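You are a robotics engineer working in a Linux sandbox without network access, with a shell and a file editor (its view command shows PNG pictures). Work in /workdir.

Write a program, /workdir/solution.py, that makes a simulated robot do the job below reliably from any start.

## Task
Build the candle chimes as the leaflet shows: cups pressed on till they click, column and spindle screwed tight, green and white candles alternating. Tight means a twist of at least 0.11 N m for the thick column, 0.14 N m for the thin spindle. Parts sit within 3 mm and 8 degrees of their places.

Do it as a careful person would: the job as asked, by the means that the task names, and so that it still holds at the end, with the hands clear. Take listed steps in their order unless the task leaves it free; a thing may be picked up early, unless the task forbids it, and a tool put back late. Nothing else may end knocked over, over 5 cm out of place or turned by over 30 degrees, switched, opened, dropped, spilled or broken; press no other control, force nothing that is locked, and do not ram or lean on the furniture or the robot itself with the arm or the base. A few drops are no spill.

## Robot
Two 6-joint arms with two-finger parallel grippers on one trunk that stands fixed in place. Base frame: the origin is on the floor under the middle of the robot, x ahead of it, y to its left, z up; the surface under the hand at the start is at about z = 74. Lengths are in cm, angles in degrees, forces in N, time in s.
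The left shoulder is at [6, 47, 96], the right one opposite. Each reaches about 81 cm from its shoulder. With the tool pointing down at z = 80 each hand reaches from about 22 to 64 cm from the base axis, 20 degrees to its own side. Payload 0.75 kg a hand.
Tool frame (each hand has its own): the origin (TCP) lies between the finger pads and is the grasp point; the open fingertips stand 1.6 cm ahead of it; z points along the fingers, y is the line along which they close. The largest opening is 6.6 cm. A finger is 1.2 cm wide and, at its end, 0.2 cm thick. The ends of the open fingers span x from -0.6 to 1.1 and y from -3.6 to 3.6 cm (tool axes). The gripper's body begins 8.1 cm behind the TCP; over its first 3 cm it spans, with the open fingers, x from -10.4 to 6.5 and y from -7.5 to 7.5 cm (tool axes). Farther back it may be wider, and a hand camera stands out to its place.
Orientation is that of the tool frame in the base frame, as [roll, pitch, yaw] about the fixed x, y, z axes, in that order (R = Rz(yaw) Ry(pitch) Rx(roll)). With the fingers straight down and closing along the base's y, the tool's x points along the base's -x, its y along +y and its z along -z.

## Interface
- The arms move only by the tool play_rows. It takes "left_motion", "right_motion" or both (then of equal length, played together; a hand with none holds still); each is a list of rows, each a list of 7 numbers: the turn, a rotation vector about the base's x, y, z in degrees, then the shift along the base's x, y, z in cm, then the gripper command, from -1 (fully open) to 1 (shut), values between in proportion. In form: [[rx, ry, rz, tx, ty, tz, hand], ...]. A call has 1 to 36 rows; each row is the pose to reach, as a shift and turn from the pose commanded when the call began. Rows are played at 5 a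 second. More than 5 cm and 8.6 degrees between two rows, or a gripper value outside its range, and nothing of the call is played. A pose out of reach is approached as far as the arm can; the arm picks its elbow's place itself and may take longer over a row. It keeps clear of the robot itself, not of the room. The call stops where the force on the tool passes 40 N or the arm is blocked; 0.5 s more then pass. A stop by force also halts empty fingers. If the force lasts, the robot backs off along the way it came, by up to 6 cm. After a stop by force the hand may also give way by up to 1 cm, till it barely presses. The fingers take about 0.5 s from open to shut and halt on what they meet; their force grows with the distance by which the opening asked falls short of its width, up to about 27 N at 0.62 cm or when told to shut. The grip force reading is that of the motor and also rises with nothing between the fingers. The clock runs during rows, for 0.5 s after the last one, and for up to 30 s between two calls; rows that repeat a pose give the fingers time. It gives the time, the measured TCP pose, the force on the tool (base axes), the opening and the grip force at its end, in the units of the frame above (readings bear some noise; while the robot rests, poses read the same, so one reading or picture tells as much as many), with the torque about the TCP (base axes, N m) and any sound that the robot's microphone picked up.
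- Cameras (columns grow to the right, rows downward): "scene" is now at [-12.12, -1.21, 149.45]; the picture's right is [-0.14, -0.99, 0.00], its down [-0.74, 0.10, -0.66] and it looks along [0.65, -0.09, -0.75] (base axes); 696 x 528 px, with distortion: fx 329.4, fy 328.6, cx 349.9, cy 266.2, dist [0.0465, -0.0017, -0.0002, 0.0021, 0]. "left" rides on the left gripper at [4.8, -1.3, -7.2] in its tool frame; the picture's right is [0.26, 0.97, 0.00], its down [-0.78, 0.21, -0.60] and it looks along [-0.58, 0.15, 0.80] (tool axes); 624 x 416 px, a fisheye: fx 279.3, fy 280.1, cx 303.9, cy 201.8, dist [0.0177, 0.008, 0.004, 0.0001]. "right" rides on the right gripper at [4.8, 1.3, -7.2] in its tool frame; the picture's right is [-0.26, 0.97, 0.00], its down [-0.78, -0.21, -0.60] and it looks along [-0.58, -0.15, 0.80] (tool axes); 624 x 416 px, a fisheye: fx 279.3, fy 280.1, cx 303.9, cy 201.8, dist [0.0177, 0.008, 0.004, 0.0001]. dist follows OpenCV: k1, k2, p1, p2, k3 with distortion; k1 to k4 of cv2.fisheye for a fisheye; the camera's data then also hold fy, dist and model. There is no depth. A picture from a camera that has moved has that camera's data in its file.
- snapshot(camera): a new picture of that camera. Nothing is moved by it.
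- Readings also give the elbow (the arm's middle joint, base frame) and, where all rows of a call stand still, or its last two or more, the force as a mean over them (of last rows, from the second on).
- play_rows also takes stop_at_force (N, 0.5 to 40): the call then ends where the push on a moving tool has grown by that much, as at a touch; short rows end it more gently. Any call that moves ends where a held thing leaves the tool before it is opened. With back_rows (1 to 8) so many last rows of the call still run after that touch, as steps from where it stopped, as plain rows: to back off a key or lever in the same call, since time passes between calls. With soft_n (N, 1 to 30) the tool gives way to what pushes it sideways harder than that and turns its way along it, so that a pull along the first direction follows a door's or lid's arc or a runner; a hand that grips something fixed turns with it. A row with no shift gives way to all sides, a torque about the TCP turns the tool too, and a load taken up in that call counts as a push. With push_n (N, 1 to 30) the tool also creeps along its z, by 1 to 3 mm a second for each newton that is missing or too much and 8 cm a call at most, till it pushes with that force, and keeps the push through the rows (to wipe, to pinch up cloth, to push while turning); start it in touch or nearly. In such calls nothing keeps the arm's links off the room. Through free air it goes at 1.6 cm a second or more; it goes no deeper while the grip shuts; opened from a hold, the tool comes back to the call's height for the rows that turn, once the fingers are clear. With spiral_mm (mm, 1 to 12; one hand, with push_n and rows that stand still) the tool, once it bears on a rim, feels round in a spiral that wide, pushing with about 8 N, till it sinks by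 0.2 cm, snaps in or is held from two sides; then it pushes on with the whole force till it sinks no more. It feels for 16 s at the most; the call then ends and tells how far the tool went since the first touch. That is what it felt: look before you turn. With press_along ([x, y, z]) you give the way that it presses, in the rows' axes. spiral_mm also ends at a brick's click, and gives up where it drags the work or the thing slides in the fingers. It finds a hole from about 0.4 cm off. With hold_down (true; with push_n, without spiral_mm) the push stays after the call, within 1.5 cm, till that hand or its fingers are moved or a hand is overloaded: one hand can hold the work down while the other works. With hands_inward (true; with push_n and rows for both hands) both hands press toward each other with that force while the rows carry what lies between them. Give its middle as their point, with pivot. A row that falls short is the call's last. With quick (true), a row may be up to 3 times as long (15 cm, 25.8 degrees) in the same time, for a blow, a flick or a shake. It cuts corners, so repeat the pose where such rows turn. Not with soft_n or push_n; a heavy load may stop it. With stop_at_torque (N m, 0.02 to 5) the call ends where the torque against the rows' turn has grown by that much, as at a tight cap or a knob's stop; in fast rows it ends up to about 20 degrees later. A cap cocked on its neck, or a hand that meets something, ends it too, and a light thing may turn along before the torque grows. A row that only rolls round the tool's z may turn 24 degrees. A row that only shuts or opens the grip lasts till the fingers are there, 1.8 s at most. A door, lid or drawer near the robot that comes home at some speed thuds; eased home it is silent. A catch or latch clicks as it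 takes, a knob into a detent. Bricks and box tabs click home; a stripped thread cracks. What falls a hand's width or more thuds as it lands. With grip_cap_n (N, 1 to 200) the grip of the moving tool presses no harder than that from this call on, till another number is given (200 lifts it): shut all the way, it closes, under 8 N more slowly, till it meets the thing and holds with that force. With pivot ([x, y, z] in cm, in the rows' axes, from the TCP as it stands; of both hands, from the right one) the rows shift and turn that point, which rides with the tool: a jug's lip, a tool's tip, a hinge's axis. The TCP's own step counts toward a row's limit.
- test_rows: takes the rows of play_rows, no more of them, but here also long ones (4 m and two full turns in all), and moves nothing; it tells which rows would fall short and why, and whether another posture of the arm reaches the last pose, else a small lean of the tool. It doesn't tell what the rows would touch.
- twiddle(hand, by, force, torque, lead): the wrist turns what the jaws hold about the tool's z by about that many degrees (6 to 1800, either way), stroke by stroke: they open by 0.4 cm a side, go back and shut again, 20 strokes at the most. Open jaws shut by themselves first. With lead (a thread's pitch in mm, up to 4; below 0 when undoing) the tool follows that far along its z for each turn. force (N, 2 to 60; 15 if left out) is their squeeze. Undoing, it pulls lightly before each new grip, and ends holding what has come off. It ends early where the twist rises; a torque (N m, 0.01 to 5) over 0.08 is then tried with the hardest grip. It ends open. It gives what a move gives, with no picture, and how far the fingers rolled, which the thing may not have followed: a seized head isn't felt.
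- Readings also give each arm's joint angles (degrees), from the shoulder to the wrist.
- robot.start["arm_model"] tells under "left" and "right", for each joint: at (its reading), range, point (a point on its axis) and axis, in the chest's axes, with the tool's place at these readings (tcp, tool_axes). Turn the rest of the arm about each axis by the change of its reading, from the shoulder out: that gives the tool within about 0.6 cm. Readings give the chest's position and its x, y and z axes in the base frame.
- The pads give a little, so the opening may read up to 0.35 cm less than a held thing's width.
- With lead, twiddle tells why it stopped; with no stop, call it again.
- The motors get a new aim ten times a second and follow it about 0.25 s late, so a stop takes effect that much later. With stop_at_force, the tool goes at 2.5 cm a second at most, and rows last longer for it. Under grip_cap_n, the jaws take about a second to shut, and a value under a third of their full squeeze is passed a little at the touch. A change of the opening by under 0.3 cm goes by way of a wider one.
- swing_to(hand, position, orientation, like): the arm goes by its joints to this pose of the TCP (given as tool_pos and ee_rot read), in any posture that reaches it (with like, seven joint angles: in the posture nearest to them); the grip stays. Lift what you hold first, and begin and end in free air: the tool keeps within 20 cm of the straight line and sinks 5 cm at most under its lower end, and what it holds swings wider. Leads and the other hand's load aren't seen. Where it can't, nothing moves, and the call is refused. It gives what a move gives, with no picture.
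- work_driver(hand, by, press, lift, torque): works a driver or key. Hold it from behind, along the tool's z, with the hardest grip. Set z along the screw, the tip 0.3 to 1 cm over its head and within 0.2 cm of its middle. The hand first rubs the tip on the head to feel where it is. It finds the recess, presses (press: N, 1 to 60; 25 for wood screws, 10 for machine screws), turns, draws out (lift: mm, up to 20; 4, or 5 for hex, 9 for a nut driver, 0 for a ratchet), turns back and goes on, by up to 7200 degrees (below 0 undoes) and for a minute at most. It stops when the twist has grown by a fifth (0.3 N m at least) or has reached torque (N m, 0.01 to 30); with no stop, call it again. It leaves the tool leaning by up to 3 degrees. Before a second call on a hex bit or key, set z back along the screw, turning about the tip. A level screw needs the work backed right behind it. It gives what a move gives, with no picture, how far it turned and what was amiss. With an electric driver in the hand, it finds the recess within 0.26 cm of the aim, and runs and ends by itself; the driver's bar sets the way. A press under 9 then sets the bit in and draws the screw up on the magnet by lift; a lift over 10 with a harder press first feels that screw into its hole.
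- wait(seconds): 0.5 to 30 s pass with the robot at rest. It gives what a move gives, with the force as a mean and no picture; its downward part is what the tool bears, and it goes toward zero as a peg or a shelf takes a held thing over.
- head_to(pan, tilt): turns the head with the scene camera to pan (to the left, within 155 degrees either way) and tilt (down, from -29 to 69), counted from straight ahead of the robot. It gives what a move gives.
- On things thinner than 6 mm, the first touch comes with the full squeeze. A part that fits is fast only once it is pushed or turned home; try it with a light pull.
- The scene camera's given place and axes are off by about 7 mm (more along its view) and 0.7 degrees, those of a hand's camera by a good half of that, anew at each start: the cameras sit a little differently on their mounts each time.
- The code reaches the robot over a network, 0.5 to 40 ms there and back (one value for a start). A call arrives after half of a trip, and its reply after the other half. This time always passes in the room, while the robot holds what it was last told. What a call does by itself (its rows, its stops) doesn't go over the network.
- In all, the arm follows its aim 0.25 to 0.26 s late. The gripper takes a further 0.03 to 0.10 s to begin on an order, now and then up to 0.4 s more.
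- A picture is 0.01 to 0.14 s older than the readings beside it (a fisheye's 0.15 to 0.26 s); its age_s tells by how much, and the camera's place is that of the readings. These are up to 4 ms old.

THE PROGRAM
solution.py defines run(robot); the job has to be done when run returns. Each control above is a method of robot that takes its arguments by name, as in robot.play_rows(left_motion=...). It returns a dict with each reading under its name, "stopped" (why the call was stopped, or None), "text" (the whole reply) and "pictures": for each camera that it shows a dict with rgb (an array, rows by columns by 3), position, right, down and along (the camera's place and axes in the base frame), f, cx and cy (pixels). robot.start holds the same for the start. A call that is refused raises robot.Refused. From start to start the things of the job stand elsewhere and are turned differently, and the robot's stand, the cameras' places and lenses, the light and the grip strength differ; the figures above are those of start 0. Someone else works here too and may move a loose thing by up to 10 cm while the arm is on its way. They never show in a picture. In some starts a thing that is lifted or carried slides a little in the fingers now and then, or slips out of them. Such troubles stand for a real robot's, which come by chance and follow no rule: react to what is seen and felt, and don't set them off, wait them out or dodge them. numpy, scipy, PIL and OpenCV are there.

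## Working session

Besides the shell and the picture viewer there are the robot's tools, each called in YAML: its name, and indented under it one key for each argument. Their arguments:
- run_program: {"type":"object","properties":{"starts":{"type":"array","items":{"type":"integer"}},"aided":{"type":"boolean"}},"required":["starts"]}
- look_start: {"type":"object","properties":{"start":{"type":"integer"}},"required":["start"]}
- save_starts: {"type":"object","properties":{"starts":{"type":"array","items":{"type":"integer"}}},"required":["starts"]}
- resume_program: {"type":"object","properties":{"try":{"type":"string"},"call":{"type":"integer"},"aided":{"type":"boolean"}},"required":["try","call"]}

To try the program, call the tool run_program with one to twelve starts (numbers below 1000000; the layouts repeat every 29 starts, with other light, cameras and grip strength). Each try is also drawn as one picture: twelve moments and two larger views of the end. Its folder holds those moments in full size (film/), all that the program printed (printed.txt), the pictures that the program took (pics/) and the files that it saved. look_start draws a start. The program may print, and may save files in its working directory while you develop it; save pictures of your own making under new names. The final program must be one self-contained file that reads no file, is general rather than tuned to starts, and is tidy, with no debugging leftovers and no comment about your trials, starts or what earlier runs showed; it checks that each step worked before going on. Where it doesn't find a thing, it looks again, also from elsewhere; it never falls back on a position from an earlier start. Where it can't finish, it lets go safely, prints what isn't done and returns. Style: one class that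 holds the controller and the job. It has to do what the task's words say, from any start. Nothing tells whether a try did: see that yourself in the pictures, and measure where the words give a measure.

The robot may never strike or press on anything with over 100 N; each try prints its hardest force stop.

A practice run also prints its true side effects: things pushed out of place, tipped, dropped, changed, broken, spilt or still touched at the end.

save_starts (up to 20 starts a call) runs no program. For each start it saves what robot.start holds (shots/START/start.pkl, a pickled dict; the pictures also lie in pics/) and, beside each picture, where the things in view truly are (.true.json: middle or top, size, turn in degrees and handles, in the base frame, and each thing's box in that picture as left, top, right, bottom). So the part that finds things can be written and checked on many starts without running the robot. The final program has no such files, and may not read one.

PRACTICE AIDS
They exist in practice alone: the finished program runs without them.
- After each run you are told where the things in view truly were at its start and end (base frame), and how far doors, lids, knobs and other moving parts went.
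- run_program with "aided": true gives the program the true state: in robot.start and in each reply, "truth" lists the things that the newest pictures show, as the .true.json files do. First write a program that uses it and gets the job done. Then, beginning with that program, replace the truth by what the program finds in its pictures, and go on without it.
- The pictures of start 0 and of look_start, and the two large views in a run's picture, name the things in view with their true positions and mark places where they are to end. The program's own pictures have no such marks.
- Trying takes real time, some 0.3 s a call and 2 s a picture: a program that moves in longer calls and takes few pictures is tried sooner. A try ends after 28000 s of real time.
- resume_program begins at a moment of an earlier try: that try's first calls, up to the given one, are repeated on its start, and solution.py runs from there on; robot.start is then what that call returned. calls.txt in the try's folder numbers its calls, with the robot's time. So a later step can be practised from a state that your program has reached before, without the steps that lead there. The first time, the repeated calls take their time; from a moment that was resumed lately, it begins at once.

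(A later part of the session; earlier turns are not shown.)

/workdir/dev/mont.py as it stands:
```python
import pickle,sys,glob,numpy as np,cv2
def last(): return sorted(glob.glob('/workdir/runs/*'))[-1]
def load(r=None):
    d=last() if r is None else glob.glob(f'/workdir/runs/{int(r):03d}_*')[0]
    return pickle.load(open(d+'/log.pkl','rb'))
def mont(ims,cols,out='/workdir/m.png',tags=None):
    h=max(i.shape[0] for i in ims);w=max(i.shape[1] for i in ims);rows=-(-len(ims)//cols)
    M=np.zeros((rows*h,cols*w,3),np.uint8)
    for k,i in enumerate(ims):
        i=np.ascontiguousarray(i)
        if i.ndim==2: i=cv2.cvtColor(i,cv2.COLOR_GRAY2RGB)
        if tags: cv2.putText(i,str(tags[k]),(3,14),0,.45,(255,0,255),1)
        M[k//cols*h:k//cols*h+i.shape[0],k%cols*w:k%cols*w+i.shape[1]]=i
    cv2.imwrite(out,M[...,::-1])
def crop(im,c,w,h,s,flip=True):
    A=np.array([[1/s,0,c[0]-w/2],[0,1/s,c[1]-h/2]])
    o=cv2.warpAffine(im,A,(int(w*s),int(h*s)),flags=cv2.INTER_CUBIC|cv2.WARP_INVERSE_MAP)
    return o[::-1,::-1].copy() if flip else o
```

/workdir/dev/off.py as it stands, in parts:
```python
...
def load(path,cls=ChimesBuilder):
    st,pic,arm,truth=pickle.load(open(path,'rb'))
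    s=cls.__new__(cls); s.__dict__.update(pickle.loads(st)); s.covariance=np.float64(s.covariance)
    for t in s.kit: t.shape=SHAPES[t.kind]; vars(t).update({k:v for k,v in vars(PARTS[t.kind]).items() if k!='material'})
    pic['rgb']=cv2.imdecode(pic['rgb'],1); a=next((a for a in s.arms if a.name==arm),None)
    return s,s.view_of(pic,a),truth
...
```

```bash
cd /workdir; sed -n 331,645p src/a_head.py
```

```text
    "plate": shape(box(20, 200, PLATE_TOP - TABLE, pose((PLATE_EDGE - 10, 0, TABLE)), 10)),
    "finger": shape(prism(FINGER, step=0.15)),
    "thumb": shape(prism(FINGER[:, [0, 1, 2, 4, 3]] * [1, 1, 1, -1, -1], step=0.15)),
}


def project(view, points):
    """Pixels of points given in the base frame."""
    x, y, z = carry(inverse(view.pose), points).T
    k = view.dist
    if view.fisheye:
        across = np.maximum(np.hypot(x, y), 1e-9)
        angle = np.arctan2(across, z)
        scale = angle * np.polyval([k[3], k[2], k[1], k[0], 1], angle ** 2) / across
        x, y = x * scale, y * scale
    else:
        x, y = x / z, y / z
        square = x * x + y * y
        scale = np.polyval([k[4], k[1], k[0], 1], square) + 2 * (k[2] * y + k[3] * x)
        x, y = x * scale + k[3] * square, y * scale + k[2] * square
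    return np.stack([x, y], -1) * view.focal + view.centre


def on_level(view, pixels, height):
    """Where the lines of sight through these pixels meet a level plane."""
    undistort = cv2.fisheye.undistortPoints if view.fisheye else cv2.undistortPoints
    flat = ((np.asarray(pixels, float) - view.centre) / view.focal).reshape(-1, 1, 2)
    flat = undistort(np.ascontiguousarray(flat), np.eye(3), view.dist).reshape(-1, 2)
    rays = np.c_[flat, np.ones(len(flat))] @ view.pose[:3, :3].T
    length = (height - view.pose[2, 3]) / np.minimum(rays[:, 2], -1e-3)
    return view.pose[:3, 3] + rays * length[:, None]


def in_frame(view, points):
    pixels = project(view, points)
    inside = ((pixels > 3) & (pixels < np.array(view.rgb.shape[1::-1]) - 4)).all(1)
    if view.fisheye:
        inside &= np.linalg.norm(pixels - view.centre, axis=1) < 1.1 * view.focal[0]
    return inside & ((points - view.pose[:3, 3]) @ view.pose[:3, 2] > 0)


def hidden(view, points, solids):
    """Which points lie behind one of the (shape, pose) pairs."""
    result = np.zeros(len(points), bool)
    for solid, place in solids:
        back = inverse(place)
        local, eye = np.float32(carry(back, points)), np.float32(carry(back, view.pose[:3, 3]))
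        sight = eye - local
        nearest = np.clip(((solid.middle - local) * sight).sum(1) / (sight ** 2).sum(1), 0, 1)
        miss = np.linalg.norm(local + nearest[:, None] * sight - solid.middle, axis=1)
        near = np.flatnonzero(~result & (miss < solid.radius))
        if len(near):
            normals, depths = solid.slices[..., :3], solid.slices[..., 3]
            here = (local[near] @ normals.reshape(-1, 3).T).reshape(len(near), -1, 18) - depths
            there = normals @ eye - depths
            crossing = here / (here - there + np.float32(1e-9))
            enter = np.where(here > 0, np.where(there > 0, 9, crossing), 0).max(2)
            leave = np.where((there > 0) & (here <= 0), crossing, 1).min(2)
            result[near] = (enter < leave).any(1)
    return result


def outline(view, solid, place, others=()):
    """The edges of a shape that show in a view, or None if too few do."""
    sight = carry(inverse(place), view.pose[:3, 3]) - solid.points
    front_a, front_b = (solid.face_a * sight).sum(1) > 0, (solid.face_b * sight).sum(1) > 0
    index = np.flatnonzero((front_a != front_b) | (solid.crease & front_a))
    index = index[~hidden(view, carry(place, solid.points[index]), [(solid, place)])]
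    total = len(index)
    index = index[in_frame(view, carry(place, solid.points[index]))]
    index = index[~hidden(view, carry(place, solid.points[index]), others)]
    if len(index) < 8:
        return None
    points, rim = solid.points[index], (front_a != front_b)[index]
    pixels = project(view, carry(place, points))
    tangent = (project(view, carry(place, points + 0.1 * solid.along[index])) - pixels) * 10
    outward = project(view, carry(place, points + 0.02 * (solid.face_a + solid.face_b)[index]))
    normals = unit(tangent)[:, ::-1] * [1, -1]
    normals *= np.where(((outward - pixels) * normals).sum(1) < 0, -1, 1)[:, None]
    weights = np.minimum(np.linalg.norm(tangent, axis=1), 8) * np.where(rim, 0.2, 0.1)
    return SimpleNamespace(points=points, pixels=pixels, normals=normals, weights=weights,
                           rim=rim, share=len(index) / total)


def sample(image, pixels):
    return cv2.remap(image, np.float32(pixels), None, cv2.INTER_LINEAR)


def slopes(view, pixels, normals, blur):
    """How fast the colour changes across and along an edge, for rows of pixels."""
    if blur not in view.slopes:
        mix = np.float32([[0.3, 0.59, 0.11], [0.4, 0.4, -0.8], [0.8, -0.8, 0]])
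        smooth = cv2.GaussianBlur(cv2.transform(np.float32(view.rgb), mix), (0, 0), 0.6 * blur)
        view.slopes[blur] = [cv2.Sobel(smooth, -1, x, 1 - x, scale=blur ** 0.7 / 8) for x in (1, 0)]
    by_x, by_y = (sample(image, pixels) for image in view.slopes[blur])
    x, y = np.float32(normals.T[:, :, None, None])
    return (np.sqrt(np.einsum("ijk,ijk->ij", slope, slope))
            for slope in (by_x * x + by_y * y, by_x * y - by_y * x))


def pixel_motion(view, points, place):
    """The pixels of a shape's points, and how they move with each of the six parts of a twist."""
    world = carry(place, points)
    pixels = project(view, world)
    by_shift = np.stack([project(view, world + 1e-3 * e) - pixels for e in np.eye(3)], 2) * 1e3
    by_turn = np.radians(np.cross((world - place[:3, 3])[:, None], by_shift))
    return pixels, np.concatenate([by_turn, by_shift], 2)


def likely_twists(view, edges, place, spread, count):
    """Tries a grid over the twists that the covariance allows; gives the best and its pitch."""
    pick = np.searchsorted(np.cumsum(edges.weights), np.linspace(0, edges.weights.sum(), 102)[1:-1])
    pixels, motion = pixel_motion(view, edges.points[pick], place)
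    normals = edges.normals[pick]
    root = np.linalg.cholesky(spread + 1e-9 * np.eye(6))
    _, sizes, ways = np.linalg.svd(np.einsum("ni,nij->nj", normals, motion) @ root / 10, False)
    if sizes[0] < 0.9:
        return [np.zeros(6)], 1.5
    pitch = 1.5
    while np.prod(2 * np.floor(3 * sizes / pitch) + 1) > 5000:
        pitch *= 1.1
    grid = np.meshgrid(*[np.arange(-n, n + 1) * pitch / max(size, 1e-6)
                         for n, size in zip(np.floor(3 * sizes / pitch), sizes)])
    grid = np.stack(grid, -1).reshape(-1, 6)
    grid = grid[(grid ** 2).sum(1) < 12]
    twists = grid @ ways @ root.T
    moved = pixels[:, None] + (motion @ twists.T).transpose(0, 2, 1)
    across, along = slopes(view, moved, normals, 2 if pitch < 2.5 else 4)
    score = ((across ** 2 - along ** 2) / (across ** 2 + along ** 2 + 40)).mean(0)
    score -= 0.004 * (grid ** 2).sum(1)
    best = []
    while len(best) < count and score.max() > (best[0][0] - 0.08 if best else -1):
        k = score.argmax()
        best.append((score[k], twists[k]))
        score[np.linalg.norm((grid - grid[k]) * sizes, axis=1) < 2.1 * pitch] = -9
    return [twist for _, twist in best], pitch


def nearest_edges(view, pixels, normals, width, room, contrast):
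    """For each point of an outline, how far the nearest edge in the picture is, and how clear."""
    steps = np.arange(-int(2.5 * width) - 2, int(2.5 * width) + 3)
    across, along = slopes(view, pixels[:, None] + normals[:, None] * steps[:, None], normals, 1)
    before, peak, after = across[:, :-2], across[:, 1:-1], across[:, 2:]
    bend = np.minimum(before - 2 * peak + after, -1e-6)
    offset = steps[1:-1] + np.clip(0.5 * (before - after) / bend, -0.5, 0.5)
    strength = np.maximum(peak - along[:, 1:-1], 0)
    clear = strength ** 2 / (strength ** 2 + contrast ** 2) * (peak >= before) * (peak > after)
    clear *= (offset > room[0][:, None]) & (offset < room[1][:, None])
    best = np.argmax(clear * (1 + 0.15 * np.log1p(strength)) * np.exp(-(offset / width) ** 2 / 2), 1)
    rows = np.arange(len(pixels))
    return offset[rows, best], clear[rows, best]


def refine(view, solid, place, spread, others, twist, widths):
    """Pulls a shape onto the picture's edges, from a first twist and with narrowing reach."""
    for step, width in enumerate(widths):
        if step % 3 == 0:
            edges = outline(view, solid, nudged(place, twist), others)
            if edges is None:
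                return None
            normals, tangents = np.float32(edges.normals), np.float32(edges.normals[:, ::-1] * [1, -1])
            apart, aside = (way @ np.float32(edges.pixels.T) for way in (normals, tangents))
            apart, aside = apart - np.diag(apart)[:, None], aside - np.diag(aside)[:, None]
            beside = (abs(aside) < 3) & (abs(normals @ normals.T) > 0.85)
            inner = np.where(beside & (apart < -0.7), apart, -99).max(1)
            outer = np.where(beside & (apart > 0.7), apart, 99).min(1)
            weights = edges.weights * np.where(np.minimum(-inner, outer) < 2.8, 0.4 * (outer > 20), 1)
        pixels, motion = pixel_motion(view, edges.points, nudged(place, twist))
        slack = 2 * max(0, width - 1.5)
        offset, clear = nearest_edges(view, pixels, edges.normals, width,
                                      (inner / 2 - slack, outer / 2 + slack), solid.contrast)
        rows = np.einsum("ni,nij->nj", edges.normals, motion)
        wanted = offset + rows @ twist
        for _ in range(3):
            trust = weights * clear / (1 + ((wanted - rows @ twist) / (0.6 * width)) ** 2)
            trust *= 2.0 / width ** 2
            information, pull = rows.T @ (rows * trust[:, None]), rows.T @ (trust * wanted)
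            twist = np.linalg.solve(np.eye(6) + spread @ information, spread @ pull)
    matched = weights @ (clear * (abs(wanted - rows @ twist) < 1.2))
    return SimpleNamespace(twist=twist, pose=nudged(place, twist), information=information,
                           pull=pull, score=matched / (weights.sum() + 1), weight=weights.sum(),
                           edges=edges, moved=abs(rows @ twist).mean(),
                           surprise=twist @ np.linalg.solve(spread + 1e-9 * np.eye(6), twist))


def fit_shape(view, solid, place, spread, others=(), tries=3):
    """The best fit of a shape near a pose whose error has this covariance; None if out of sight."""
    edges = outline(view, solid, place, others)
    if edges is None:
        return None
    twists, pitch = likely_twists(view, edges, place, spread, tries)
    widths = np.geomspace(1.5 * pitch, 1.2, 6 if pitch < 2.5 else 9)
    fits = [refine(view, solid, place, spread, others, twist, widths) for twist in twists]
    return max(filter(None, fits), key=lambda fit: fit.score - 0.003 * fit.surprise, default=None)


def wax_colour(view, fit):
    """Whether a fitted candle is green or white; None if it looks like something else."""
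    points = fit.edges.points[fit.edges.rim] * [0.5, 0.5, 0.85] + 0.2 * EZ
    red, green, blue = np.median(sample(view.rgb, project(view, carry(fit.pose, points))[None])[0], 0)
    if green > 1.1 * red and blue < 0.72 * green:
        return "green"
    return "white" if blue > max(0.42 * red, 0.6 * green, 38) else None


def is_steel(view, fit):
    """Whether a fitted bell is as grey all over as the picture is on the whole."""
    def blueness(colours):
        return (colours[..., 2] + 3.0) / (colours[..., :2].max(-1) + 3.0)

    points = np.concatenate([EZ + (fit.edges.points[fit.edges.rim] - EZ) * k for k in (0.2, 0.4, 0.6, 0.8)])
    inside, whole = sample(view.rgb, project(view, carry(fit.pose, points))[None]), view.rgb[::8, ::8]
    return np.percentile(blueness(inside), 12) > 0.78 * np.median(blueness(whole[whole[..., 1] > 25]))


MAP_ORIGIN, MAP_SCALE, MAP_SIZE = np.array([14.0, -78.0]), 4, (284, 568)
MAP_POINTS = np.dstack([*np.meshgrid(*(MAP_ORIGIN[k] + np.arange(MAP_SIZE[k]) / MAP_SCALE for k in (0, 1))),
                        np.full(MAP_SIZE[::-1], TABLE)])


def ramp(values, low, high):
    return np.float32(np.clip((values - low) / (high - low), 0, 1))


def table_maps(view, seen):
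    """The picture laid flat on the table, as maps of how strongly each material shows."""
    points = MAP_POINTS.reshape(-1, 3)
    seen = seen * in_frame(view, points).reshape(MAP_SIZE[::-1])
    smooth = cv2.GaussianBlur(np.float32(view.rgb) + 2, (0, 0), 1.0 if view.fisheye else 0.3)
    flat = sample(smooth, project(view, points).reshape(*seen.shape, 2)) + 0.01
    middle = np.r_[flat[(seen > 0.5) & (abs(MAP_POINTS - [42, -5, TABLE]) < [18, 48, 1]).all(2)], [[1, 1, 1]]]
    middle = middle[middle[:, 2] > 0.65 * np.percentile(middle[:, 2], 90)]
    red, green, blue = np.moveaxis(flat / np.median(middle, 0), 2, 0)
    around = cv2.medianBlur(np.uint8(np.clip(green, 0, 2) * 120), 35) / 120 + 0.01
    warm, leaf = ramp(blue / red, 0.88, 0.55), ramp(green / red, 1.1, 1.3)
    pale = ramp(np.minimum(red - 0.5, blue), 0.3, 0.45)
    uneven = cv2.morphologyEx(ramp(abs(green / around - 1), 0.06, 0.2), cv2.MORPH_CLOSE, np.ones((5, 5)))
    paper = (green > 1.33) & (warm < 0.3) & (seen > 0.5) & (MAP_POINTS[..., 0] > 50)
    paper = cv2.morphologyEx(np.uint8(paper), cv2.MORPH_OPEN, np.ones((11, 11)))
    seen = np.float32(seen)
    if paper.sum() > 60 * MAP_SCALE ** 2:
        leaflet = cv2.convexHull(cv2.findNonZero(paper))
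        cv2.polylines(cv2.fillConvexPoly(seen, leaflet, 0), [leaflet], True, 0, 5)
    return dict(seen=seen, bare=(green > 0.62) & (warm < 0.3), green=leaf, striker=np.maximum(warm, leaf),
                brass=warm * (1 - 0.5 * pale), wood=warm * ramp(blue / red, 0.1, 0.4),
                white=ramp(red / around, 1.08, 1.3) * (1 - warm), steel=uneven * (1 - 2 * np.maximum(warm, leaf)))


def table_top(bare):
    """The least and greatest x and y of the table, from a map of where it is bare."""
    def extent(profile, places):
        return places[np.convolve(profile > 0.5, np.ones(17), "same") > 16][[0, -1]] + [-1, 1]

    xs, ys = MAP_POINTS[0, :, 0], MAP_POINTS[:, 0, 1]
    depth = extent(bare[abs(ys + 5) < 50].mean(0) * (xs > 22), xs)
    return np.c_[depth, extent(bare[:, abs(xs - depth[0] - 4) < 3].mean(1), ys)]


def silhouette(view, solid, place, corner=(0, 0), size=MAP_SIZE):
    """The part of the table that a shape hides, in a window of the maps."""
    eye, corners = view.pose[:3, 3], carry(place, solid.corners)
    stretch = (eye[2] - TABLE) / np.maximum(eye[2] - corners[..., 2:], 0.2)
    cells = (eye[:2] + (corners - eye)[..., :2] * stretch - MAP_ORIGIN) * MAP_SCALE - corner
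    mask = np.zeros((size[1] * 3, size[0] * 3), np.float32)
    for piece in np.int32(cells * 3 + 1.5):
        cv2.fillConvexPoly(mask, cv2.convexHull(piece), 1)
    return cv2.resize(mask, size, interpolation=cv2.INTER_AREA)


def lowest_point(solid, place):
    return carry(place, solid.corners)[..., 2].min()


def resting(solid, spot, yaw=0, roll=0):
    """The pose of a shape that lies on the table with its middle over a spot."""
    turn = spin(EZ, yaw) @ spin(EX, roll)
    x, y = spot[:2] - carry(turn, solid.middle)[:2]
    return pose((x, y, TABLE - lowest_point(solid, turn))) @ turn


def overlap(view, solid, place, material, seen, reach):
    """Slides a silhouette over a map by up to reach cells; gives its best match and that pose."""
    half = int(1.5 * solid.radius * MAP_SCALE) + 8
    middle = on_level(view, project(view, carry(place, solid.middle[None])), TABLE)[0, :2]
    cell = np.clip(np.round((middle - MAP_ORIGIN) * MAP_SCALE), 0, np.subtract(MAP_SIZE, 1))
    inside = silhouette(view, solid, place, cell - half, (2 * half + 1,) * 2)
    around = cv2.dilate(np.float32(inside > 0.2), cv2.getStructuringElement(cv2.MORPH_ELLIPSE, (13, 13)))
    material, seen = (cv2.getRectSubPix(image, (2 * (half + reach) + 1,) * 2, cell.tolist())
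                      for image in (material, seen))
    shared, shown, found = (cv2.matchTemplate(image, mask, cv2.TM_CCORR) for image, mask in (
        (material * seen, inside), (seen, inside ** 2), (material ** 2 * seen, around)))
    whole = (inside ** 2).sum() + 1
    match = 2 * shared / (shown + found + 0.25 * (whole - shown)) * (shown > 0.35 * whole)
    _, best, _, at = cv2.minMaxLoc(match)
    shrink = 1 - (carry(place, solid.middle)[2] - TABLE) / (view.pose[2, 3] - TABLE)
    return best, pose([*np.subtract(at, reach) / MAP_SCALE * shrink, 0]) @ place


def sightings(view, solid, material, seen, attitudes):
    """For each patch of a material, the pose of a shape that explains it best."""
    spread = max(0.6, 0.4 * solid.radius) * MAP_SCALE
    density = cv2.GaussianBlur(material * seen, (0, 0), spread)
    peaks = (density > 0.1) & (density == cv2.dilate(density, np.ones((7, 7))))
    result = []
    for cell in cv2.connectedComponentsWithStats(np.uint8(peaks))[3][1:]:
        spot = cell / MAP_SCALE + MAP_ORIGIN
        if not view.fisheye or np.linalg.norm(spot - view.pose[:2, 3]) < 1.8 * (view.pose[2, 3] - TABLE):
            match, place = max((overlap(view, solid, resting(solid, spot, *attitude), material, seen,
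                                        int(2 * spread)) for attitude in attitudes), key=lambda pair: pair[0])
            if match > 0.4:
                result.append(place)
    return result
```

```bash
cd /workdir; cat src/b_filter.py src/c_motion.py
```

```text
class ChimesBuilder:
    """The robot's picture of the table, the control of its arms, and the steps of the leaflet."""

    def __init__(self, robot):
        self.robot = robot
        self.reading = robot.start
        self.errors = np.zeros(0)
        self.covariance = np.zeros((0, 0))
        self.head_slots = self.new_slots([0.6] * 3 + [0.7] * 3)
        self.arms = [self.new_arm("left", -1), self.new_arm("right", 1)]
        self.kit = [self.new_thing(kind, k) for kind in PARTS for k in range(PARTS[kind].count)]
        self.foot = self.kit[0]
        self.seats = []
        self.clicks = 0
        self.mirages = []
        self.surveyed = False
        self.table = None
        self.work_place = None

    # ---- The filter: errors of arms and cameras, poses of things ----

    def new_slots(self, deviations):
        first = len(self.errors)
        slots = np.arange(first, first + len(deviations))
        self.errors = np.pad(self.errors, (0, len(slots)))
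        self.covariance = np.pad(self.covariance, (0, len(slots)))
        self.covariance[slots, slots] = np.square(deviations)
        return slots

    def forget(self, slots, deviations):
        self.covariance[slots, :] = self.covariance[:, slots] = 0
        self.covariance[slots, slots] = np.square(deviations)

    def new_arm(self, name, side):
        shoulder = np.add(self.reading["chest position"], self.reading["arm_model"][name]["point"][1])
        arm = SimpleNamespace(name=name, side=side, shoulder=pose(shoulder), aim=None,
                              in_step=False, opening=FULL_OPENING, parked=0, trail=np.zeros((2, 6)))
        # Errors of the joints' zeros, their sag under load, the arm's stand, the camera's mount,
        # and a remainder at the tool that fades as the arm moves on.
        arm.deviations = np.r_[1.5, 0.7, 1.0, 3.0, 3.0, 3.0, 0, 0.04, 0.08, 0, 0.3, 0,
                               [0.4] * 3, [0.5] * 3, [0.3] * 3, [0.35] * 3, [0.15] * 3, [0.06] * 3]
        arm.slots = self.new_slots(arm.deviations)
        arm.mount = pose((4.81, 1.27 * side, -7.22))
        picture = self.robot.start["pictures"][name]
        arm.mount[:3, :3] = (inverse(self.read_pose(arm)) @ self.given_pose(picture))[:3, :3]
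        return arm

    def new_thing(self, kind, number):
        """A thing is found once it has been sighted, and sure once a hand has seen it closely."""
        thing = SimpleNamespace(name=f"{kind} {number + 1}", kind=kind, **vars(PARTS[kind]),
                                shape=SHAPES[kind], slots=self.new_slots(np.zeros(6)), parent=None,
                                local=np.eye(4), found=False, sure=False, turned=False, seat=None,
                                tight=False, relays=0, misses=0)
        if kind == "candle":
            thing.material = ("green", "white")[number % 2]
        return thing

    @staticmethod
    def lineage(thing):
        """A thing and all the things that it rides on."""
        while hasattr(thing, "kind"):
            yield thing
            thing = thing.parent

    def riders(self, item):
        return [thing for thing in self.kit if thing.parent is item]

    @property
    def things(self):
        """The things whose places are known."""
        return [thing for thing in self.kit if all(item.found for item in self.lineage(thing))]

    def attach(self, thing, parent, place, deviations):
        """From now on the thing rides on this arm or thing (None: the table) at this pose."""
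        thing.parent, thing.local = parent, inverse(self.where(parent)) @ place
        self.forget(thing.slots, deviations)

    def tie(self, thing, link):
        """A thing's pose was derived from other estimates and shares their errors."""
        self.covariance[thing.slots, :] += link @ self.covariance
        self.covariance[:, thing.slots] += self.covariance @ link.T

    def loosen(self, thing, deviations):
        """Makes a thing's pose less certain; a held thing turns about the fingertips."""
        ways = lever(thing.local[:3, 3] - PINCH) if thing.parent in self.arms else np.eye(6)
        self.covariance[np.ix_(thing.slots, thing.slots)] += ways * np.square(deviations) @ ways.T

    def read_pose(self, arm):
        roll, pitch, yaw = self.reading[arm.name + "_ee_rot"]
        return pose(self.reading[arm.name + "_tool_pos"], EZ * yaw) @ spin(EY, pitch) @ spin(EX, roll)

    def opening(self, arm):
        return self.reading[arm.name + "_opening"]

    def read_joints(self, arm):
        return solve_joints(arm.side, inverse(arm.shoulder) @ self.read_pose(arm))

    @staticmethod
    def given_pose(picture):
        axes = np.array([picture["right"], picture["down"], picture["along"]], float).T
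        return pose(picture["position"], turn_of(axes))

    def tool_pose(self, arm, joints, errors=None):
        """Where the tool truly is when the motors read these angles."""
        zeros, sag, stand, _, rest = (self.errors[arm.slots] if errors is None else errors).reshape(5, 6)
        tool = link_poses(arm.side, joints + zeros + sag * weight_torques(joints))[-1]
        return nudged(nudged(arm.shoulder, stand) @ tool, rest)

    def joints_for(self, arm, tool):
        """What the motors read when the tool truly is at this pose."""
        zeros, sag, stand, _, rest = self.errors[arm.slots].reshape(5, 6)
        joints = solve_joints(arm.side, inverse(nudged(arm.shoulder, stand)) @ nudged(tool, -rest))
        return joints - zeros - sag * weight_torques(joints - zeros)

    def where(self, item):
        """The true pose of a thing, of a seat or of an arm's tool."""
        if item is None:
            return np.eye(4)
        if hasattr(item, "side"):
            return self.tool_pose(item, self.read_joints(item))
        return self.where(item.parent) @ item.local

    def middle(self, thing):
        return carry(self.where(thing), thing.shape.middle)

    def is_lying(self, thing):
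        return lean(self.where(thing)) > 30

    def cloud(self, *things):
        return np.concatenate([np.zeros((0, 3))]
                              + [carry(self.where(thing), thing.shape.cloud) for thing in things])

    def camera_pose(self, view, errors):
        if view.arm is None:
            return nudged(view.given, errors)
        return self.tool_pose(view.arm, view.joints, errors) @ nudged(view.arm.mount, errors[18:24])

    def sensitivity(self, function, slots, point):
        """How the twist about a point that rides on function(errors) follows each slot."""
        result = np.zeros((6, len(self.errors)))
        now = function(self.errors[slots])
        for slot, step in zip(slots, 0.02 * np.eye(len(slots))):
            change = function(self.errors[slots] + step) @ inverse(now)
            result[:, slot] = np.r_[turn_of(change), carry(change, point) - point] / 0.02
        return result

    def dependence(self, item, point):
        """How the twist about a point that rides on a thing or tool follows each slot."""
        if item is None:
            return np.zeros((6, len(self.errors)))
        if hasattr(item, "side"):
            joints = self.read_joints(item)
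            return self.sensitivity(lambda e: self.tool_pose(item, joints, e), item.slots, point)
        base = self.where(item.parent)
        own = self.sensitivity(lambda e: base @ nudged(item.local, e), item.slots, point)
        return own + self.dependence(item.parent, point)

    def look(self, arm=None):
        """A new picture from an arm's camera, or from the head's."""
        name = arm.name if arm else "scene"
        return self.view_of(self.robot.snapshot(camera=name)["pictures"][name], arm)

    def view_of(self, picture, arm):
        view = SimpleNamespace(
            arm=arm, rgb=picture["rgb"], given=self.given_pose(picture), slopes={},
            focal=np.array([picture["f"], picture["fy"]]), fisheye=picture["model"] == "fisheye",
            centre=np.array([picture["cx"], picture["cy"]]), dist=np.array(picture["dist"], float),
            slots=arm.slots if arm else self.head_slots, joints=arm and self.read_joints(arm))
        view.pose = self.camera_pose(view, self.errors[view.slots])
        return view

    def fingers(self, arm, margin=0.0):
        result = []
        for kind, side in (("finger", 0.5), ("thumb", -0.5)):
            solid = SimpleNamespace(**vars(SHAPES[kind]))
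            solid.slices = solid.slices + np.float32([0, 0, 0, margin])
            solid.crease = np.zeros_like(solid.crease)
            result.append((solid, self.where(arm) @ pose(EY * side * self.opening(arm))))
        return result

    def screens(self, view, *but):
        """Everything that may hide something in a view."""
        solids = [(thing.shape, self.where(thing)) for thing in self.things if thing not in but]
        return solids + (self.fingers(view.arm, 0.11) if view.arm else [])

    def with_riders(self, view, thing):
        """A thing's shape together with the parts on it that show how it is turned, and what hides it."""
        riders = [item for item in self.riders(thing) if item.seat and thing.period]
        solids = [placed(item.shape, item.local) for item in riders]
        solid = shape(placed(thing.shape, np.eye(4)), *solids) if riders else thing.shape
        return solid, self.screens(view, thing, *riders)

    def match(self, view, item, solid, place, others, tries=3):
        """Fits a shape that rides on a thing or tool, within what the filter holds possible."""
        point = place[:3, 3]
        link = self.dependence(item, point) - self.sensitivity(
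            lambda e: self.camera_pose(view, e), view.slots, point)
        middle = carry(place, solid.middle)
        sight = middle - view.pose[:3, 3]
        noise = np.diag([0.25 ** 2] * 3 + [0.01 ** 2 + 0.001 ** 2 * sight @ sight] * 3)
        noise[3:, 3:] += np.outer(sight, sight) * (sight @ sight) * (0.001 / solid.radius) ** 2
        noise = lever(point - middle) @ noise @ lever(point - middle).T
        roughness = 25 if getattr(item, "material", "") == "wood" else 1
        spread = link @ self.covariance @ link.T + roughness * noise
        fit = fit_shape(view, solid, place, spread, others, tries)
        if fit:
            fit.link, fit.spread = link, spread
            far_fetched = fit.moved > 3 and fit.edges.share < 0.3
            fit.good = fit.score > 0.35 + 0.17 * far_fetched and fit.surprise < 30
            if fit.good and solid is SHAPES["candle"] and (fit.score < 0.6 or item.parent not in self.arms):
                fit.good = wax_colour(view, fit) is not None
        return fit

    def correct(self, link, spread, information, pull):
        """The filter's update by a measurement of a twist that follows the slots as link says."""
        gain = self.covariance @ link.T @ np.linalg.inv(np.eye(6) + information @ spread)
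        self.errors += gain @ pull
        self.covariance -= gain @ information @ link @ self.covariance
        self.covariance = (self.covariance + self.covariance.T) / 2
        for thing in self.kit:
            thing.local = nudged(thing.local, self.errors[thing.slots])
            self.errors[thing.slots] = 0

    def learn(self, view, fit):
        """Corrects all estimates by a fit, if it is a good one."""
        if fit and fit.good:
            self.correct(fit.link, fit.spread, fit.information, fit.pull)
            view.pose = self.camera_pose(view, self.errors[view.slots])
        return fit

    def ground(self, thing):
        """A loose thing that seems to reach into the table rests on it."""
        for _ in range(3):
            point = min(carry(self.where(thing), thing.shape.corners).reshape(-1, 3), key=lambda p: p[2])
            if point[2] < TABLE - 0.03:
                link, information = self.dependence(thing, point), np.diag([0, 0, 0, 0, 0, 1000.0])
                self.correct(link, link @ self.covariance @ link.T, information,
                             information[5] * (TABLE - point[2]))

    def track(self, view, thing):
        """Fits a thing where it should be, and a held one also where it may have slid to."""
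        solid, others = self.with_riders(view, thing)
        arguments = view, thing, solid, self.where(thing), others
        fit = self.match(*arguments)
        if fit and thing.parent in self.arms:
            firm = self.covariance.copy()
            self.unsettle(thing, 0.5)
            slid = self.match(*arguments)
            gain = slid and (slid.score - 0.25) * min(1, slid.weight / fit.weight) - (fit.score - 0.25)
            if slid and slid.good and (gain > 0.06 or gain > 0 and not fit.good):
                fit = slid
            else:
                self.covariance = firm
        return self.learn(view, fit)

    def track_fingers(self, view):
        for k in (0, 1):
            pair = self.fingers(view.arm)
            self.learn(view, self.match(view, view.arm, *pair[k], [pair[1 - k]]))

    # ---- Moving the arms ----

    @staticmethod
    def trail(arm, joints, way):
        """How far weight and friction keep the joints from their aim; way is -1, 0 or 1 for each."""
        load = weight_torques(joints)
        sag = np.array([0, 0.13, 0, 0, 0.03, 0]) + np.array([0, 0.167, 0.09, 0, 0.3, 0]) * load
        drag = np.array([0.16, 0.51, 0.15, 0.2, 0.22, 0.16]) + np.array([0, 0.083, 0.09, 0, 0, 0]) * abs(load)
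        share = (np.asarray(way) + 1) / 2
        return sag - drag * way + arm.trail[0] * (1 - share) + arm.trail[1] * share

    def holding_aim(self, arm):
        """The aim that keeps an arm where it is without pushing."""
        joints = self.read_joints(arm)
        return joints - self.trail(arm, joints, 0)

    def fade(self, arm, before):
        """What was learnt about the tool's error at one posture counts for less at another."""
        keep = np.exp(-np.abs(self.read_joints(arm) - before).sum() / 60)
        slots = arm.slots[-6:]
        self.errors[slots] *= keep
        self.covariance[slots, :] *= keep
        self.covariance[:, slots] *= keep
        self.covariance[slots, slots] += (1.1 - keep ** 2) * arm.deviations[-6:] ** 2

    def load(self, arm):
        return next(iter(self.riders(arm)), None)

    def play(self, arm, aims, **options):
        """Sends joint aims as rows; tells whether they were all played."""
        aims, load = list(aims), self.load(arm)
        arm.parked = 0
        while aims:
            before, origin = self.read_joints(arm), link_poses(arm.side, arm.aim)[-1]
            count = 1
            while count < min(36, len(aims)) and np.abs(aims[count] - arm.aim)[[0, 3, 5]].sum() < 170:
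                count += 1
            rows = [[*twist_between(origin, link_poses(arm.side, aim)[-1]).tolist(),
                     1 - 2 * arm.opening / FULL_OPENING] for aim in aims[:count]]
            self.reading = self.robot.play_rows(**{arm.name + "_motion": rows}, **options)
            arm.aim, aims = aims[count - 1], aims[count:]
            self.fade(arm, before)
            heard = str(self.reading.get("heard"))
            self.clicks += heard.count("snap") - heard.count("pop")
            cut_short = self.reading["stopped"] or "out of reach" in self.reading["text"]
            if cut_short:
                arm.aim, arm.in_step = self.holding_aim(arm), False
            if load and not arm.opening and self.opening(arm) < 0.15:
                self.lose(load)
                raise RuntimeError(f"{load.name} has left the fingers")
            if cut_short:
                return False
        return True

    def swing(self, arm, joints):
        """Goes to an aim given outright, so that later rows count from a known pose."""
        aim = joints - self.trail(arm, joints, 0)
        tool = arm.shoulder @ link_poses(arm.side, aim)[-1]
        angles = [heading(tool[2, :0:-1][1:]), -np.degrees(np.arcsin(tool[2, 0])), heading(tool[:2, 0])]
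        self.reading = self.robot.swing_to(hand=arm.name, position=tool[:3, 3].tolist(),
                                           orientation=[float(a) for a in angles],
                                           like=np.insert(aim, 2, 0).tolist())
        arm.aim, arm.in_step = aim, True

    def follow(self, arm, path, free=True, rest=2, **options):
        """Leads the joints along a path with their friction made up for, then lets them rest."""
        path = np.array([self.read_joints(arm), *path])
        steps = np.diff(path, axis=0)
        ways = np.clip(steps * len(steps) / 0.08, -1, 1)
        aims = [joints - self.trail(arm, joints, way) for joints, way in zip(path, [ways[0], *ways])]
        if np.abs(steps[0]).max() > 3:
            del aims[0]
        done = self.play(arm, self.in_rows(arm, aims + aims[-1:] * rest), **options)
        if done and free and rest:
            miss = np.clip(self.read_joints(arm) - path[-1], -0.5, 0.5)
            for row, way in enumerate((-1, 1)):
                arm.trail[row] += 0.25 * miss * (way * steps[-3:].sum(0) > 0.6) * (ways[-1] == way)
        return done

    @staticmethod
    def in_rows(arm, aims):
        """Puts more aims between those that are too far apart for one row."""
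        result = [arm.aim]
        for aim in aims:
            last = result[-1]
            step = twist_between(link_poses(arm.side, last)[-1], link_poses(arm.side, aim)[-1])
            limit = 8.3 if np.abs(aim - last)[:5].max() > 1e-6 else 23.5
            turn = max(np.linalg.norm(step[:3]), *abs(aim - last))
            count = int(max(turn / limit, np.linalg.norm(step[3:]) / 4.8)) + 1
            result += [last + (aim - last) * (k + 1) / count for k in range(count)]
        return result[1:]

    def line(self, arm, goal, pace=1.0, **options):
        """Moves the tool straight to a true pose, by pace cm a row."""
        start = self.where(arm)
        twist = twist_between(start, goal)
        count = int(max(np.linalg.norm(twist[3:]) / pace, np.linalg.norm(twist[:3]) / 5)) + 1
        return self.follow(arm, [self.joints_for(arm, nudged(start, twist * (k + 1) / count))
                                 for k in range(count)], **options)

    def settle(self, arm, goal, within, tries=5, pace=1.0, upright=0.5):
        """Repeats a move until the tool rests close to the goal; upright weighs a miss in height."""
        for _ in range(tries):
            miss = twist_between(self.where(arm), goal)
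            if np.linalg.norm(miss * [0.05, 0.05, 0.05, 1, 1, upright]) < within:
                break
            if not self.line(arm, goal, pace, rest=1):
                raise RuntimeError(f"the {arm.name} arm was stopped near its goal")

    def travel(self, arm, goal):
        """Goes to a pose in free air by the lowest clear way, with the other arm out of the way."""
        self.park(self.arms[arm.side < 0])
        self.cross(arm, goal)

    def park(self, arm, aside=39):
        """Draws an arm back until its hand is at least so far to its own side."""
        if arm.parked < aside:
            tool = downward((26, -aside * arm.side, 104), 0)
            wrist = np.clip(self.read_joints(arm)[5], -100, 100) - self.joints_for(arm, tool)[5]
            self.cross(arm, tool @ spin(EZ, wrist * arm.side))
            arm.parked = aside

    def cross(self, arm, goal):
        """Up, across and down; what turn of the wrist does not fit into that is made on the way."""
        def joints_at(tool, height):
            # Where the arm cannot get so high with the tool as it is, the tool leans outward.
            axis = unit(np.cross((tool - arm.shoulder)[:3, 3], EZ))
            for angle in range(0, 60, 2):
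                joints = self.joints_for(arm, nudged(tool, np.r_[axis * angle, 0, 0, height - tool[2, 3]]))
                if joints[2] > JOINT_LOW[2] - 3:
                    break
            return np.clip(joints, JOINT_LOW - 3, JOINT_HIGH + 3)

        def is_clear(tool):
            if load and (box_distance(load.shape.bounds[None], tool @ load.local, points) < 2.2
                         or lowest_point(load.shape, tool @ load.local) < TABLE + 0.9):
                return False
            return (self.clearance(arm, tool, opening, points) > 2.2
                    and carry(tool, BODY_CORNERS)[:, 2].min() > TABLE + 1.8)

        if not arm.in_step:
            self.swing(arm, self.read_joints(arm))
        start, load = self.where(arm), self.load(arm)
        points, opening = self.obstacles(load), max(arm.opening, self.opening(arm))
        lowest = min(start[2, 3], goal[2, 3])
        for level in np.arange(lowest, 112, 1.5):
            heights = np.maximum(level, [start[2, 3], goal[2, 3]])
            first, last = joints_at(start, heights[0]), joints_at(goal, heights[1])
            rows = int(np.max(abs(last - first)[:5] / [2, 2.5, 4, 7, 7])) + 3
            extra = np.eye(6)[5] * (last - first - np.clip(last - first, -5 * rows, 5 * rows))
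            shares = np.linspace(0, 1, rows)
            way = [first + share * extra for share in np.linspace(0, 1, int(abs(extra[5]) / 22 + 0.9), False)]
            way += [first + extra + (share - np.sin(2 * np.pi * share) / 12) * (last - first - extra)
                    for share in shares]
            tools = [self.tool_pose(arm, joints) for joints in way]
            dip = heights.min() - min(tool[2, 3] for tool in tools)
            if dip < 0.5 * (1 + level - lowest) and all(map(is_clear, tools)):
                break
        up = [joints_at(start, z) for z in np.arange(heights[0], start[2, 3], -3)[::-1]]
        down = [joints_at(goal, z) for z in np.arange(goal[2, 3], heights[1], 2.5)[::-1]]
        if not self.follow(arm, up + way[1:] + down, rest=1):
            raise RuntimeError(f"the {arm.name} arm was stopped on its way")

    def rise(self, arm, height, pace=1.5):
        self.line(arm, raised(self.where(arm), height), pace, rest=1)

    def roll(self, arm, angle, **options):
        """Turns the last joint alone; a greater angle is clockwise from above."""
        if not arm.in_step and arm.opening:
            self.swing(arm, self.read_joints(arm))
        aim = np.r_[arm.aim[:5], angle * arm.side]
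        return self.play(arm, self.in_rows(arm, [aim, aim] if arm.opening else [aim]), **options)

    def grip(self, arm, opening):
        arm.opening = opening
        self.play(arm, [self.holding_aim(arm)] * 2)
        return self.opening(arm)
```

```bash
cd /workdir; for f in runs/0{3,4}*/log.txt; do grep -B3 -H "has left the fingers" $f | grep "## lose" | sed -E 's/ +/ /g; s/\[ /[/g; s/runs.//; s/.log.txt//' | cut -c1-150; done; cat dev/drop.py; sed -n 1,60p dev/run.py; cat dev/off.py
```

```text
037_start48-398 ## lose bell 2 est [37.03 -31.57 77.9 ] yaw 0.3 lean 0.3 | true [36.2, -31.8, 75.3] 135.0 0 t=681
037_start48-550 ## lose wheel 1 est [60.26 -46.04 78.83] yaw 94.6 lean 0.4 | true [59.2, -46.6, 75.7] 101.0 0 t=919
038_start31-39 ## lose cup 1 est [22.54 -4.32 80.1 ] yaw -5.7 lean 35.0 | true [23.1, -5.8, 75.4] -159.0 69 t=103
038_start31-146 ## lose cup 1 est [35.37 -29.59 81.51] yaw -8.3 lean 1.5 | true [30.3, -39.1, 75.3] 174.0 103 t=274
038_start36-48 ## lose cup 2 est [49.73 9.43 79.96] yaw -1.1 lean 34.8 | true [52.5, 3.3, 75.4] -61.0 68 t=121
038_start36-205 ## lose column 1 est [34.02 41.3 82.16] yaw 0.8 lean 22.0 | true [36.8, 37.9, 75.1] 34.0 91 t=356
038_start36-303 ## lose bar 1 est [60.17 1.57 78.34] yaw 70.4 lean 35.4 | true [63.0, 1.6, 74.6] 79.0 120 t=501
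038_start36-328 ## lose bell 2 est [50.49 0.01 80.26] yaw -0.2 lean 24.1 | true [50.9, 3.6, 75.3] -115.0 0 t=548
038_start37-42 ## lose cup 3 est [31.37 -4.41 79.99] yaw -4.3 lean 34.6 | true [31.4, -6.6, 75.3] -31.0 102 t=112
038_start37-59 ## lose column 1 est [38.46 -1.36 81.18] yaw -1.7 lean 21.6 | true [40.2, -6.7, 75.1] 37.0 91 t=149
038_start37-95 ## lose spindle 1 est [43.84 -2.09 84.77] yaw 0.0 lean 20.2 t=228
038_start39-50 ## lose cup 2 est [24.3 -5.24 80.04] yaw 1.7 lean 33.4 | true [24.3, -2.5, 75.3] -147.0 103 t=133
038_start39-328 ## lose column 1 est [43.9 8.07 81.59] yaw -0.5 lean 21.8 | true [50.4, 6.3, 75.1] -138.0 91 t=512
039_start31-257 ## lose bar 1 est [35.84 -27.6 83.42] yaw 156.8 lean 18.4 | true [36.3, -26.6, 74.6] -66.0 120 t=433
039_start31-378 ## lose spindle 1 est [25.38 -23.67 85.77] yaw 1.3 lean 21.4 t=646
039_start31-490 ## lose bell 2 est [52.5 -17.57 83.18] yaw -4.7 lean 34.6 | true [55.3, -15.5, 75.3] -88.0 0 t=812
039_start31-635 ## lose candle 2 est [42.35 3.43 85.79] yaw 80.5 lean 22.0 | true [42.1, 7.2, 77.6] -98.0 0 t=1189
039_start36-194 ## lose bar 1 est [58.95 2. 83.44] yaw 68.0 lean 6.7 | true [58.7, 2.5, 74.9] 59.0 0 t=338
039_start36-236 ## lose spindle 1 est [23.63 -12.8 85.67] yaw 1.5 lean 21.9 t=413
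039_start36-371 ## lose bell 2 est [52.25 -1.77 84.43] yaw 4.0 lean 33.2 | true [55.4, -5.3, 75.3] -123.0 0 t=628
039_start36-452 ## lose candle 2 est [59.78 15.85 85.25] yaw 97.0 lean 22.3 | true [58.7, 20.5, 77.6] -84.0 0 t=765
039_start40-73 ## lose bell 1 est [28.21 -6.54 82.87] yaw 5.8 lean 34.8 | true [30.3, -9.5, 75.3] 177.0 0 t=159
039_start40-261 ## lose bar 1 est [22.81 -34.53 82.85] yaw 86.4 lean 10.5 | true [22.0, -35.0, 74.9] 55.0 90 t=476
039_start41-41 ## lose spindle 1 est [30.01 -3.73 83.8 ] yaw 0.9 lean 24.2 t=109
039_start41-207 ## lose spindle 1 est [29.85 16.15 77.27] yaw 157.8 lean 94.2 t=385
039_start41-319 ## lose bar 1 est [34.21 -23.48 82.07] yaw 172.0 lean 9.8 | true [33.7, -22.7, 74.6] -180.0 120 t=549
039_start41-340 ## lose bell 2 est [30.58 -31.16 83.1 ] yaw 1.3 lean 35.7 | true [26.1, -31.1, 75.3] 153.0 0 t=584
040_start43-338 ## lose bell 1 est [30.59 -7.78 77.98] yaw 0.4 lean 0.3 | true [30.5, -7.6, 75.3] -117.0 0 t=578
040_start53-394 ## lose bell 1 est [35.99 -14.68 92.22] yaw 1.5 lean 0.4 | true [38.7, -15.7, 75.1] -14.0 136 t=655
041_start50-113 ## lose cup 4 est [29.71 16.81 78.95] yaw 14.2 lean 0.6 | true [26.0, 22.4, 75.3] -89.0 103 t=234
041_start53-64 ## lose cup 3 est [32.26 9.53 78.9 ] yaw -12.8 lean 0.0 | true [33.3, 8.6, 76.1] 158.0 103 t=145
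041_start53-149 ## lose cup 2 est [38.94 28.94 77.7 ] yaw -0.0 lean 0.1 | true [36.0, 29.8, 75.4] -113.0 93 t=312
041_start80-53 ## lose cup 4 est [33.69 -19.73 86.8 ] yaw -13.4 lean 0.7 | true [38.9, -14.1, 75.4] 45.0 180 t=153
from run import *
import run
class Drop(R):
    kinds=('spindle','candle','striker','bell','bar','wheel')
    def pick(s,arm,t,g):
        d=s.__dict__.setdefault('dropped',[])
        if t.kind in s.kinds and t.kind not in d:
            rng=np.random.default_rng(s.robot.n); s.take(arm,t,g); d.append(t.kind); s.rise(arm,4.5 if t.parent else 3)
            a=rng.uniform(0,360); w=spin(EZ,a)[:3,0]
            s.line(arm,nudged(s.where(arm),np.r_[w*(10 if t.kind in('bar','wheel') else 35 if t.kind=='bell' else 22),0,0,0]))
            s.grip(arm,g.width+2); s.rise(arm,3); s.grip(arm,0); print('NODROP'); s.grip(arm,6); s.rise(arm,5); s.grip(arm,0)
        super().pick(arm,t,g)
def go(robot,ck=None,**k): run.go(robot,ck,limit=3500,cls=Drop,**k)
from harness import *
import traceback
class R(Dev):
    def note_(s,*a):
        log(s.robot.n,'##',*a,'t=%.0f'%s.reading['time'])
    def persist(s,step,*a):
        s.__dict__.setdefault('done',0); k=s.k; s.k+=1
        if k<s.done: return
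        try: super().persist(step,*a)
        except (IndexError,KeyError): print(traceback.format_exc()); raise
        s.done+=1; tag=s.seats[-1].kind if step.__name__=='fill_seats' else step.__name__; s.ckpt(tag)
        s.brief.append('%d:%s'%(s.robot.n,tag))
        if s.k==s.stop: raise KeyboardInterrupt
    def mount(s,*a,**k):
        s.km+=1
        if s.km>len(s.seats): return super().mount(*a,**k)
        s.persist(s.fill_seats); return s.occupant(s.seats[s.km-1])
    def sight(s,v):
        t0=time.process_time(); b=[t.name for t in s.kit if t.found]; super().sight(v); new=[t for t in s.kit if t.found and t.name not in b]
        if new or time.process_time()-t0>.2: s.note_('sight %.0fs'%(time.process_time()-t0),' '.join('%s%s%.0f'%(t.kind,s.middle(t)[:2].round(),lean(s.where(t))) for t in new))
    def lose(s,t): s.note_('lose',s.cmp(t)); super().lose(t)
    def unseat(s,t): say('unseat',t.name); s.note_('unseat',s.cmp(t)); super().unseat(t)
    def take(s,arm,t,g):
        s.ckpt('take'); s.note_('take',arm.name,t.name,'tilt',g.tilt,'w',g.width,s.joints_for(arm,s.where(t)@g.pose)); super().take(arm,t,g); s.note_('taken',s.reading[arm.name+'_opening'],twist_between(inverse(g.pose),t.local)); s.g=g
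    def pick(s,arm,t,g):
        super().pick(arm,t,g); s.note_('picked',s.reading[arm.name+'_opening'],twist_between(inverse(g.pose),t.local))
    def lower(s,arm,t,seat):
        s.note_('lower',t.name,'on',seat.parent.name if seat.parent else seat.local[:2,3]); r=super().lower(arm,t,seat); s.note_('lowered',r,s.offset(t,seat)[:3,3],'F',s.reading[arm.name+'_force'],s.read_joints(arm)); return r
    def misfit(s,arm,t,seat,a):
        r=super().misfit(arm,t,seat,a); log(s.robot.n,'  misfit',np.array(r),'lean %.0f'%lean(t.local),s.reading[arm.name+'_force']); return r
    def leave(s,arm,t,seat):
        r=super().leave(arm,t,seat); s.note_('left',s.offset(t,seat)[:3,3],s.cmp(t)); return r
    def yaws(s):
        T={t['name']:t['yaw'] for t in s.robot.truth or []}; return [T.get(x) for x in('chimes foot','thick column','bell bar','thin spindle')]
    def let_go(s,arm,t,*a):
        super().let_go(arm,t,*a)
        if t.tight: s.note_('released',s.yaws())
    def tighten(s,arm):
        r=super().tighten(arm); s.note_('tighten %.2f'%r); s.tw.append(round(float(r),2)); return r
    def roll(s,arm,a,**k):
        r=super().roll(arm,a,**k)
        if k or not arm.opening: s.note_('roll',*k.values(),r,'q6 %.0f'%s.read_joints(arm)[5],'tw %.2f'%s.twist(arm),s.reading[arm.name+'_opening'],s.yaws())
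        return r
    def settle(s,arm,goal,*a,**k):
        n=s.robot.n; super().settle(arm,goal,*a,**k); log(s.robot.n,'  settle',s.robot.n-n,twist_between(s.where(arm),goal))
def say(*a):
    log(CUR[0].robot.n,'##','SAY',*a); CUR.append(0)
    if len(CUR)<7 or not a[0].startswith('Try'): print(CUR[0].robot.n,*[x.replace('Trying again: ','')[:70] for x in a])
main.print=say; CUR=[]
def go(robot,ck=None,stop=None,limit=2000,cls=R):
    cv2.setNumThreads(1); s=cls(robot,ck); s.robot.limit=limit; CUR.append(s); s.k=s.km=0; s.stop=stop; s.brief=[]; s.tw=[]; s.robot.loud=False
    try: s.work()
    except KeyboardInterrupt: pass
    except Exception: print(s.robot.n,''.join(traceback.format_exc().splitlines(True)[-7:]))
    finally: print(' '.join(s.brief[-2:]),s.tw,'cpu %.0f'%time.process_time()); s.finish()
"""offline: load per-picture state"""
import sys,pickle,glob; sys.path.insert(0,'/workdir/dev')
from main import *
from mont import mont,crop
np.set_printoptions(precision=2,suppress=True,linewidth=200)
def load(path,cls=ChimesBuilder):
    st,pic,arm,truth=pickle.load(open(path,'rb'))
    s=cls.__new__(cls); s.__dict__.update(pickle.loads(st)); s.covariance=np.float64(s.covariance)
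    for t in s.kit: t.shape=SHAPES[t.kind]; vars(t).update({k:v for k,v in vars(PARTS[t.kind]).items() if k!='material'})
    pic['rgb']=cv2.imdecode(pic['rgb'],1); a=next((a for a in s.arms if a.name==arm),None)
    return s,s.view_of(pic,a),truth
def ck(run,n,cls=ChimesBuilder):
    s=cls.__new__(cls); s.__dict__.update(pickle.load(open(f'/workdir/runs/{run}/ck_{n}.pkl','rb')))
    for t in s.kit: t.shape=SHAPES[t.kind]; vars(t).update({k:v for k,v in vars(PARTS[t.kind]).items() if k!='material'})
    return s
def get(s,name): return next(t for t in s.kit if t.name.startswith(name))
```

```bash
cd /workdir; ls runs/041_start53/ov | head -60 | tr '\n' ' '; cat dev/mont.py; cat > /tmp/a.py <<'E'
import sys; sys.path.insert(0,'/workdir/dev')
from off import *
ims=[]
for n in (69,71,73,111):
    f=sorted(glob.glob('/workdir/runs/041_start53/ov/*.pkl'),key=lambda p:abs(int(p[-8:-4])-n))[0]
    s,v,t=load(f); ims.append(v.rgb); print(f)
im=np.vstack([np.hstack(ims[:2]),np.hstack(ims[2:])]); cv2.imwrite('/workdir/m.png',im[...,::-1])
E
python3 /tmp/a.py
```

```text
0005.jpg 0005.pkl 0007.jpg 0007.pkl 0009.jpg 0009.pkl 0011.jpg 0011.pkl 0014.jpg 0014.pkl 0016.jpg 0016.pkl 0018.jpg 0018.pkl 0020.jpg 0020.pkl 0022.jpg 0022.pkl 0025.jpg 0025.pkl 0027.jpg 0027.pkl 0029.jpg 0029.pkl 0031.jpg 0031.pkl 0035.jpg 0035.pkl 0037.jpg 0037.pkl 0042.jpg 0042.pkl 0044.jpg 0044.pkl 0046.jpg 0046.pkl 0053.jpg 0053.pkl 0055.jpg 0055.pkl 0057.jpg 0057.pkl 0063.jpg 0063.pkl 0069.jpg 0069.pkl 0071.jpg 0071.pkl 0073.jpg 0073.pkl 0076.jpg 0076.pkl 0079.jpg 0079.pkl 0083.jpg 0083.pkl 0085.jpg 0085.pkl 0089.jpg 0089.pkl import pickle,sys,glob,numpy as np,cv2
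def last(): return sorted(glob.glob('/workdir/runs/*'))[-1]
def load(r=None):
    d=last() if r is None else glob.glob(f'/workdir/runs/{int(r):03d}_*')[0]
    return pickle.load(open(d+'/log.pkl','rb'))
def mont(ims,cols,out='/workdir/m.png',tags=None):
    h=max(i.shape[0] for i in ims);w=max(i.shape[1] for i in ims);rows=-(-len(ims)//cols)
    M=np.zeros((rows*h,cols*w,3),np.uint8)
    for k,i in enumerate(ims):
        i=np.ascontiguousarray(i)
        if i.ndim==2: i=cv2.cvtColor(i,cv2.COLOR_GRAY2RGB)
        if tags: cv2.putText(i,str(tags[k]),(3,14),0,.45,(255,0,255),1)
        M[k//cols*h:k//cols*h+i.shape[0],k%cols*w:k%cols*w+i.shape[1]]=i
    cv2.imwrite(out,M[...,::-1])
def crop(im,c,w,h,s,flip=True):
    A=np.array([[1/s,0,c[0]-w/2],[0,1/s,c[1]-h/2]])
    o=cv2.warpAffine(im,A,(int(w*s),int(h*s)),flags=cv2.INTER_CUBIC|cv2.WARP_INVERSE_MAP)
    return o[::-1,::-1].copy() if flip else o
/workdir/runs/041_start53/ov/0069.pkl
/workdir/runs/041_start53/ov/0071.pkl
/workdir/runs/041_start53/ov/0073.pkl
/workdir/runs/041_start53/ov/0110.pkl
```

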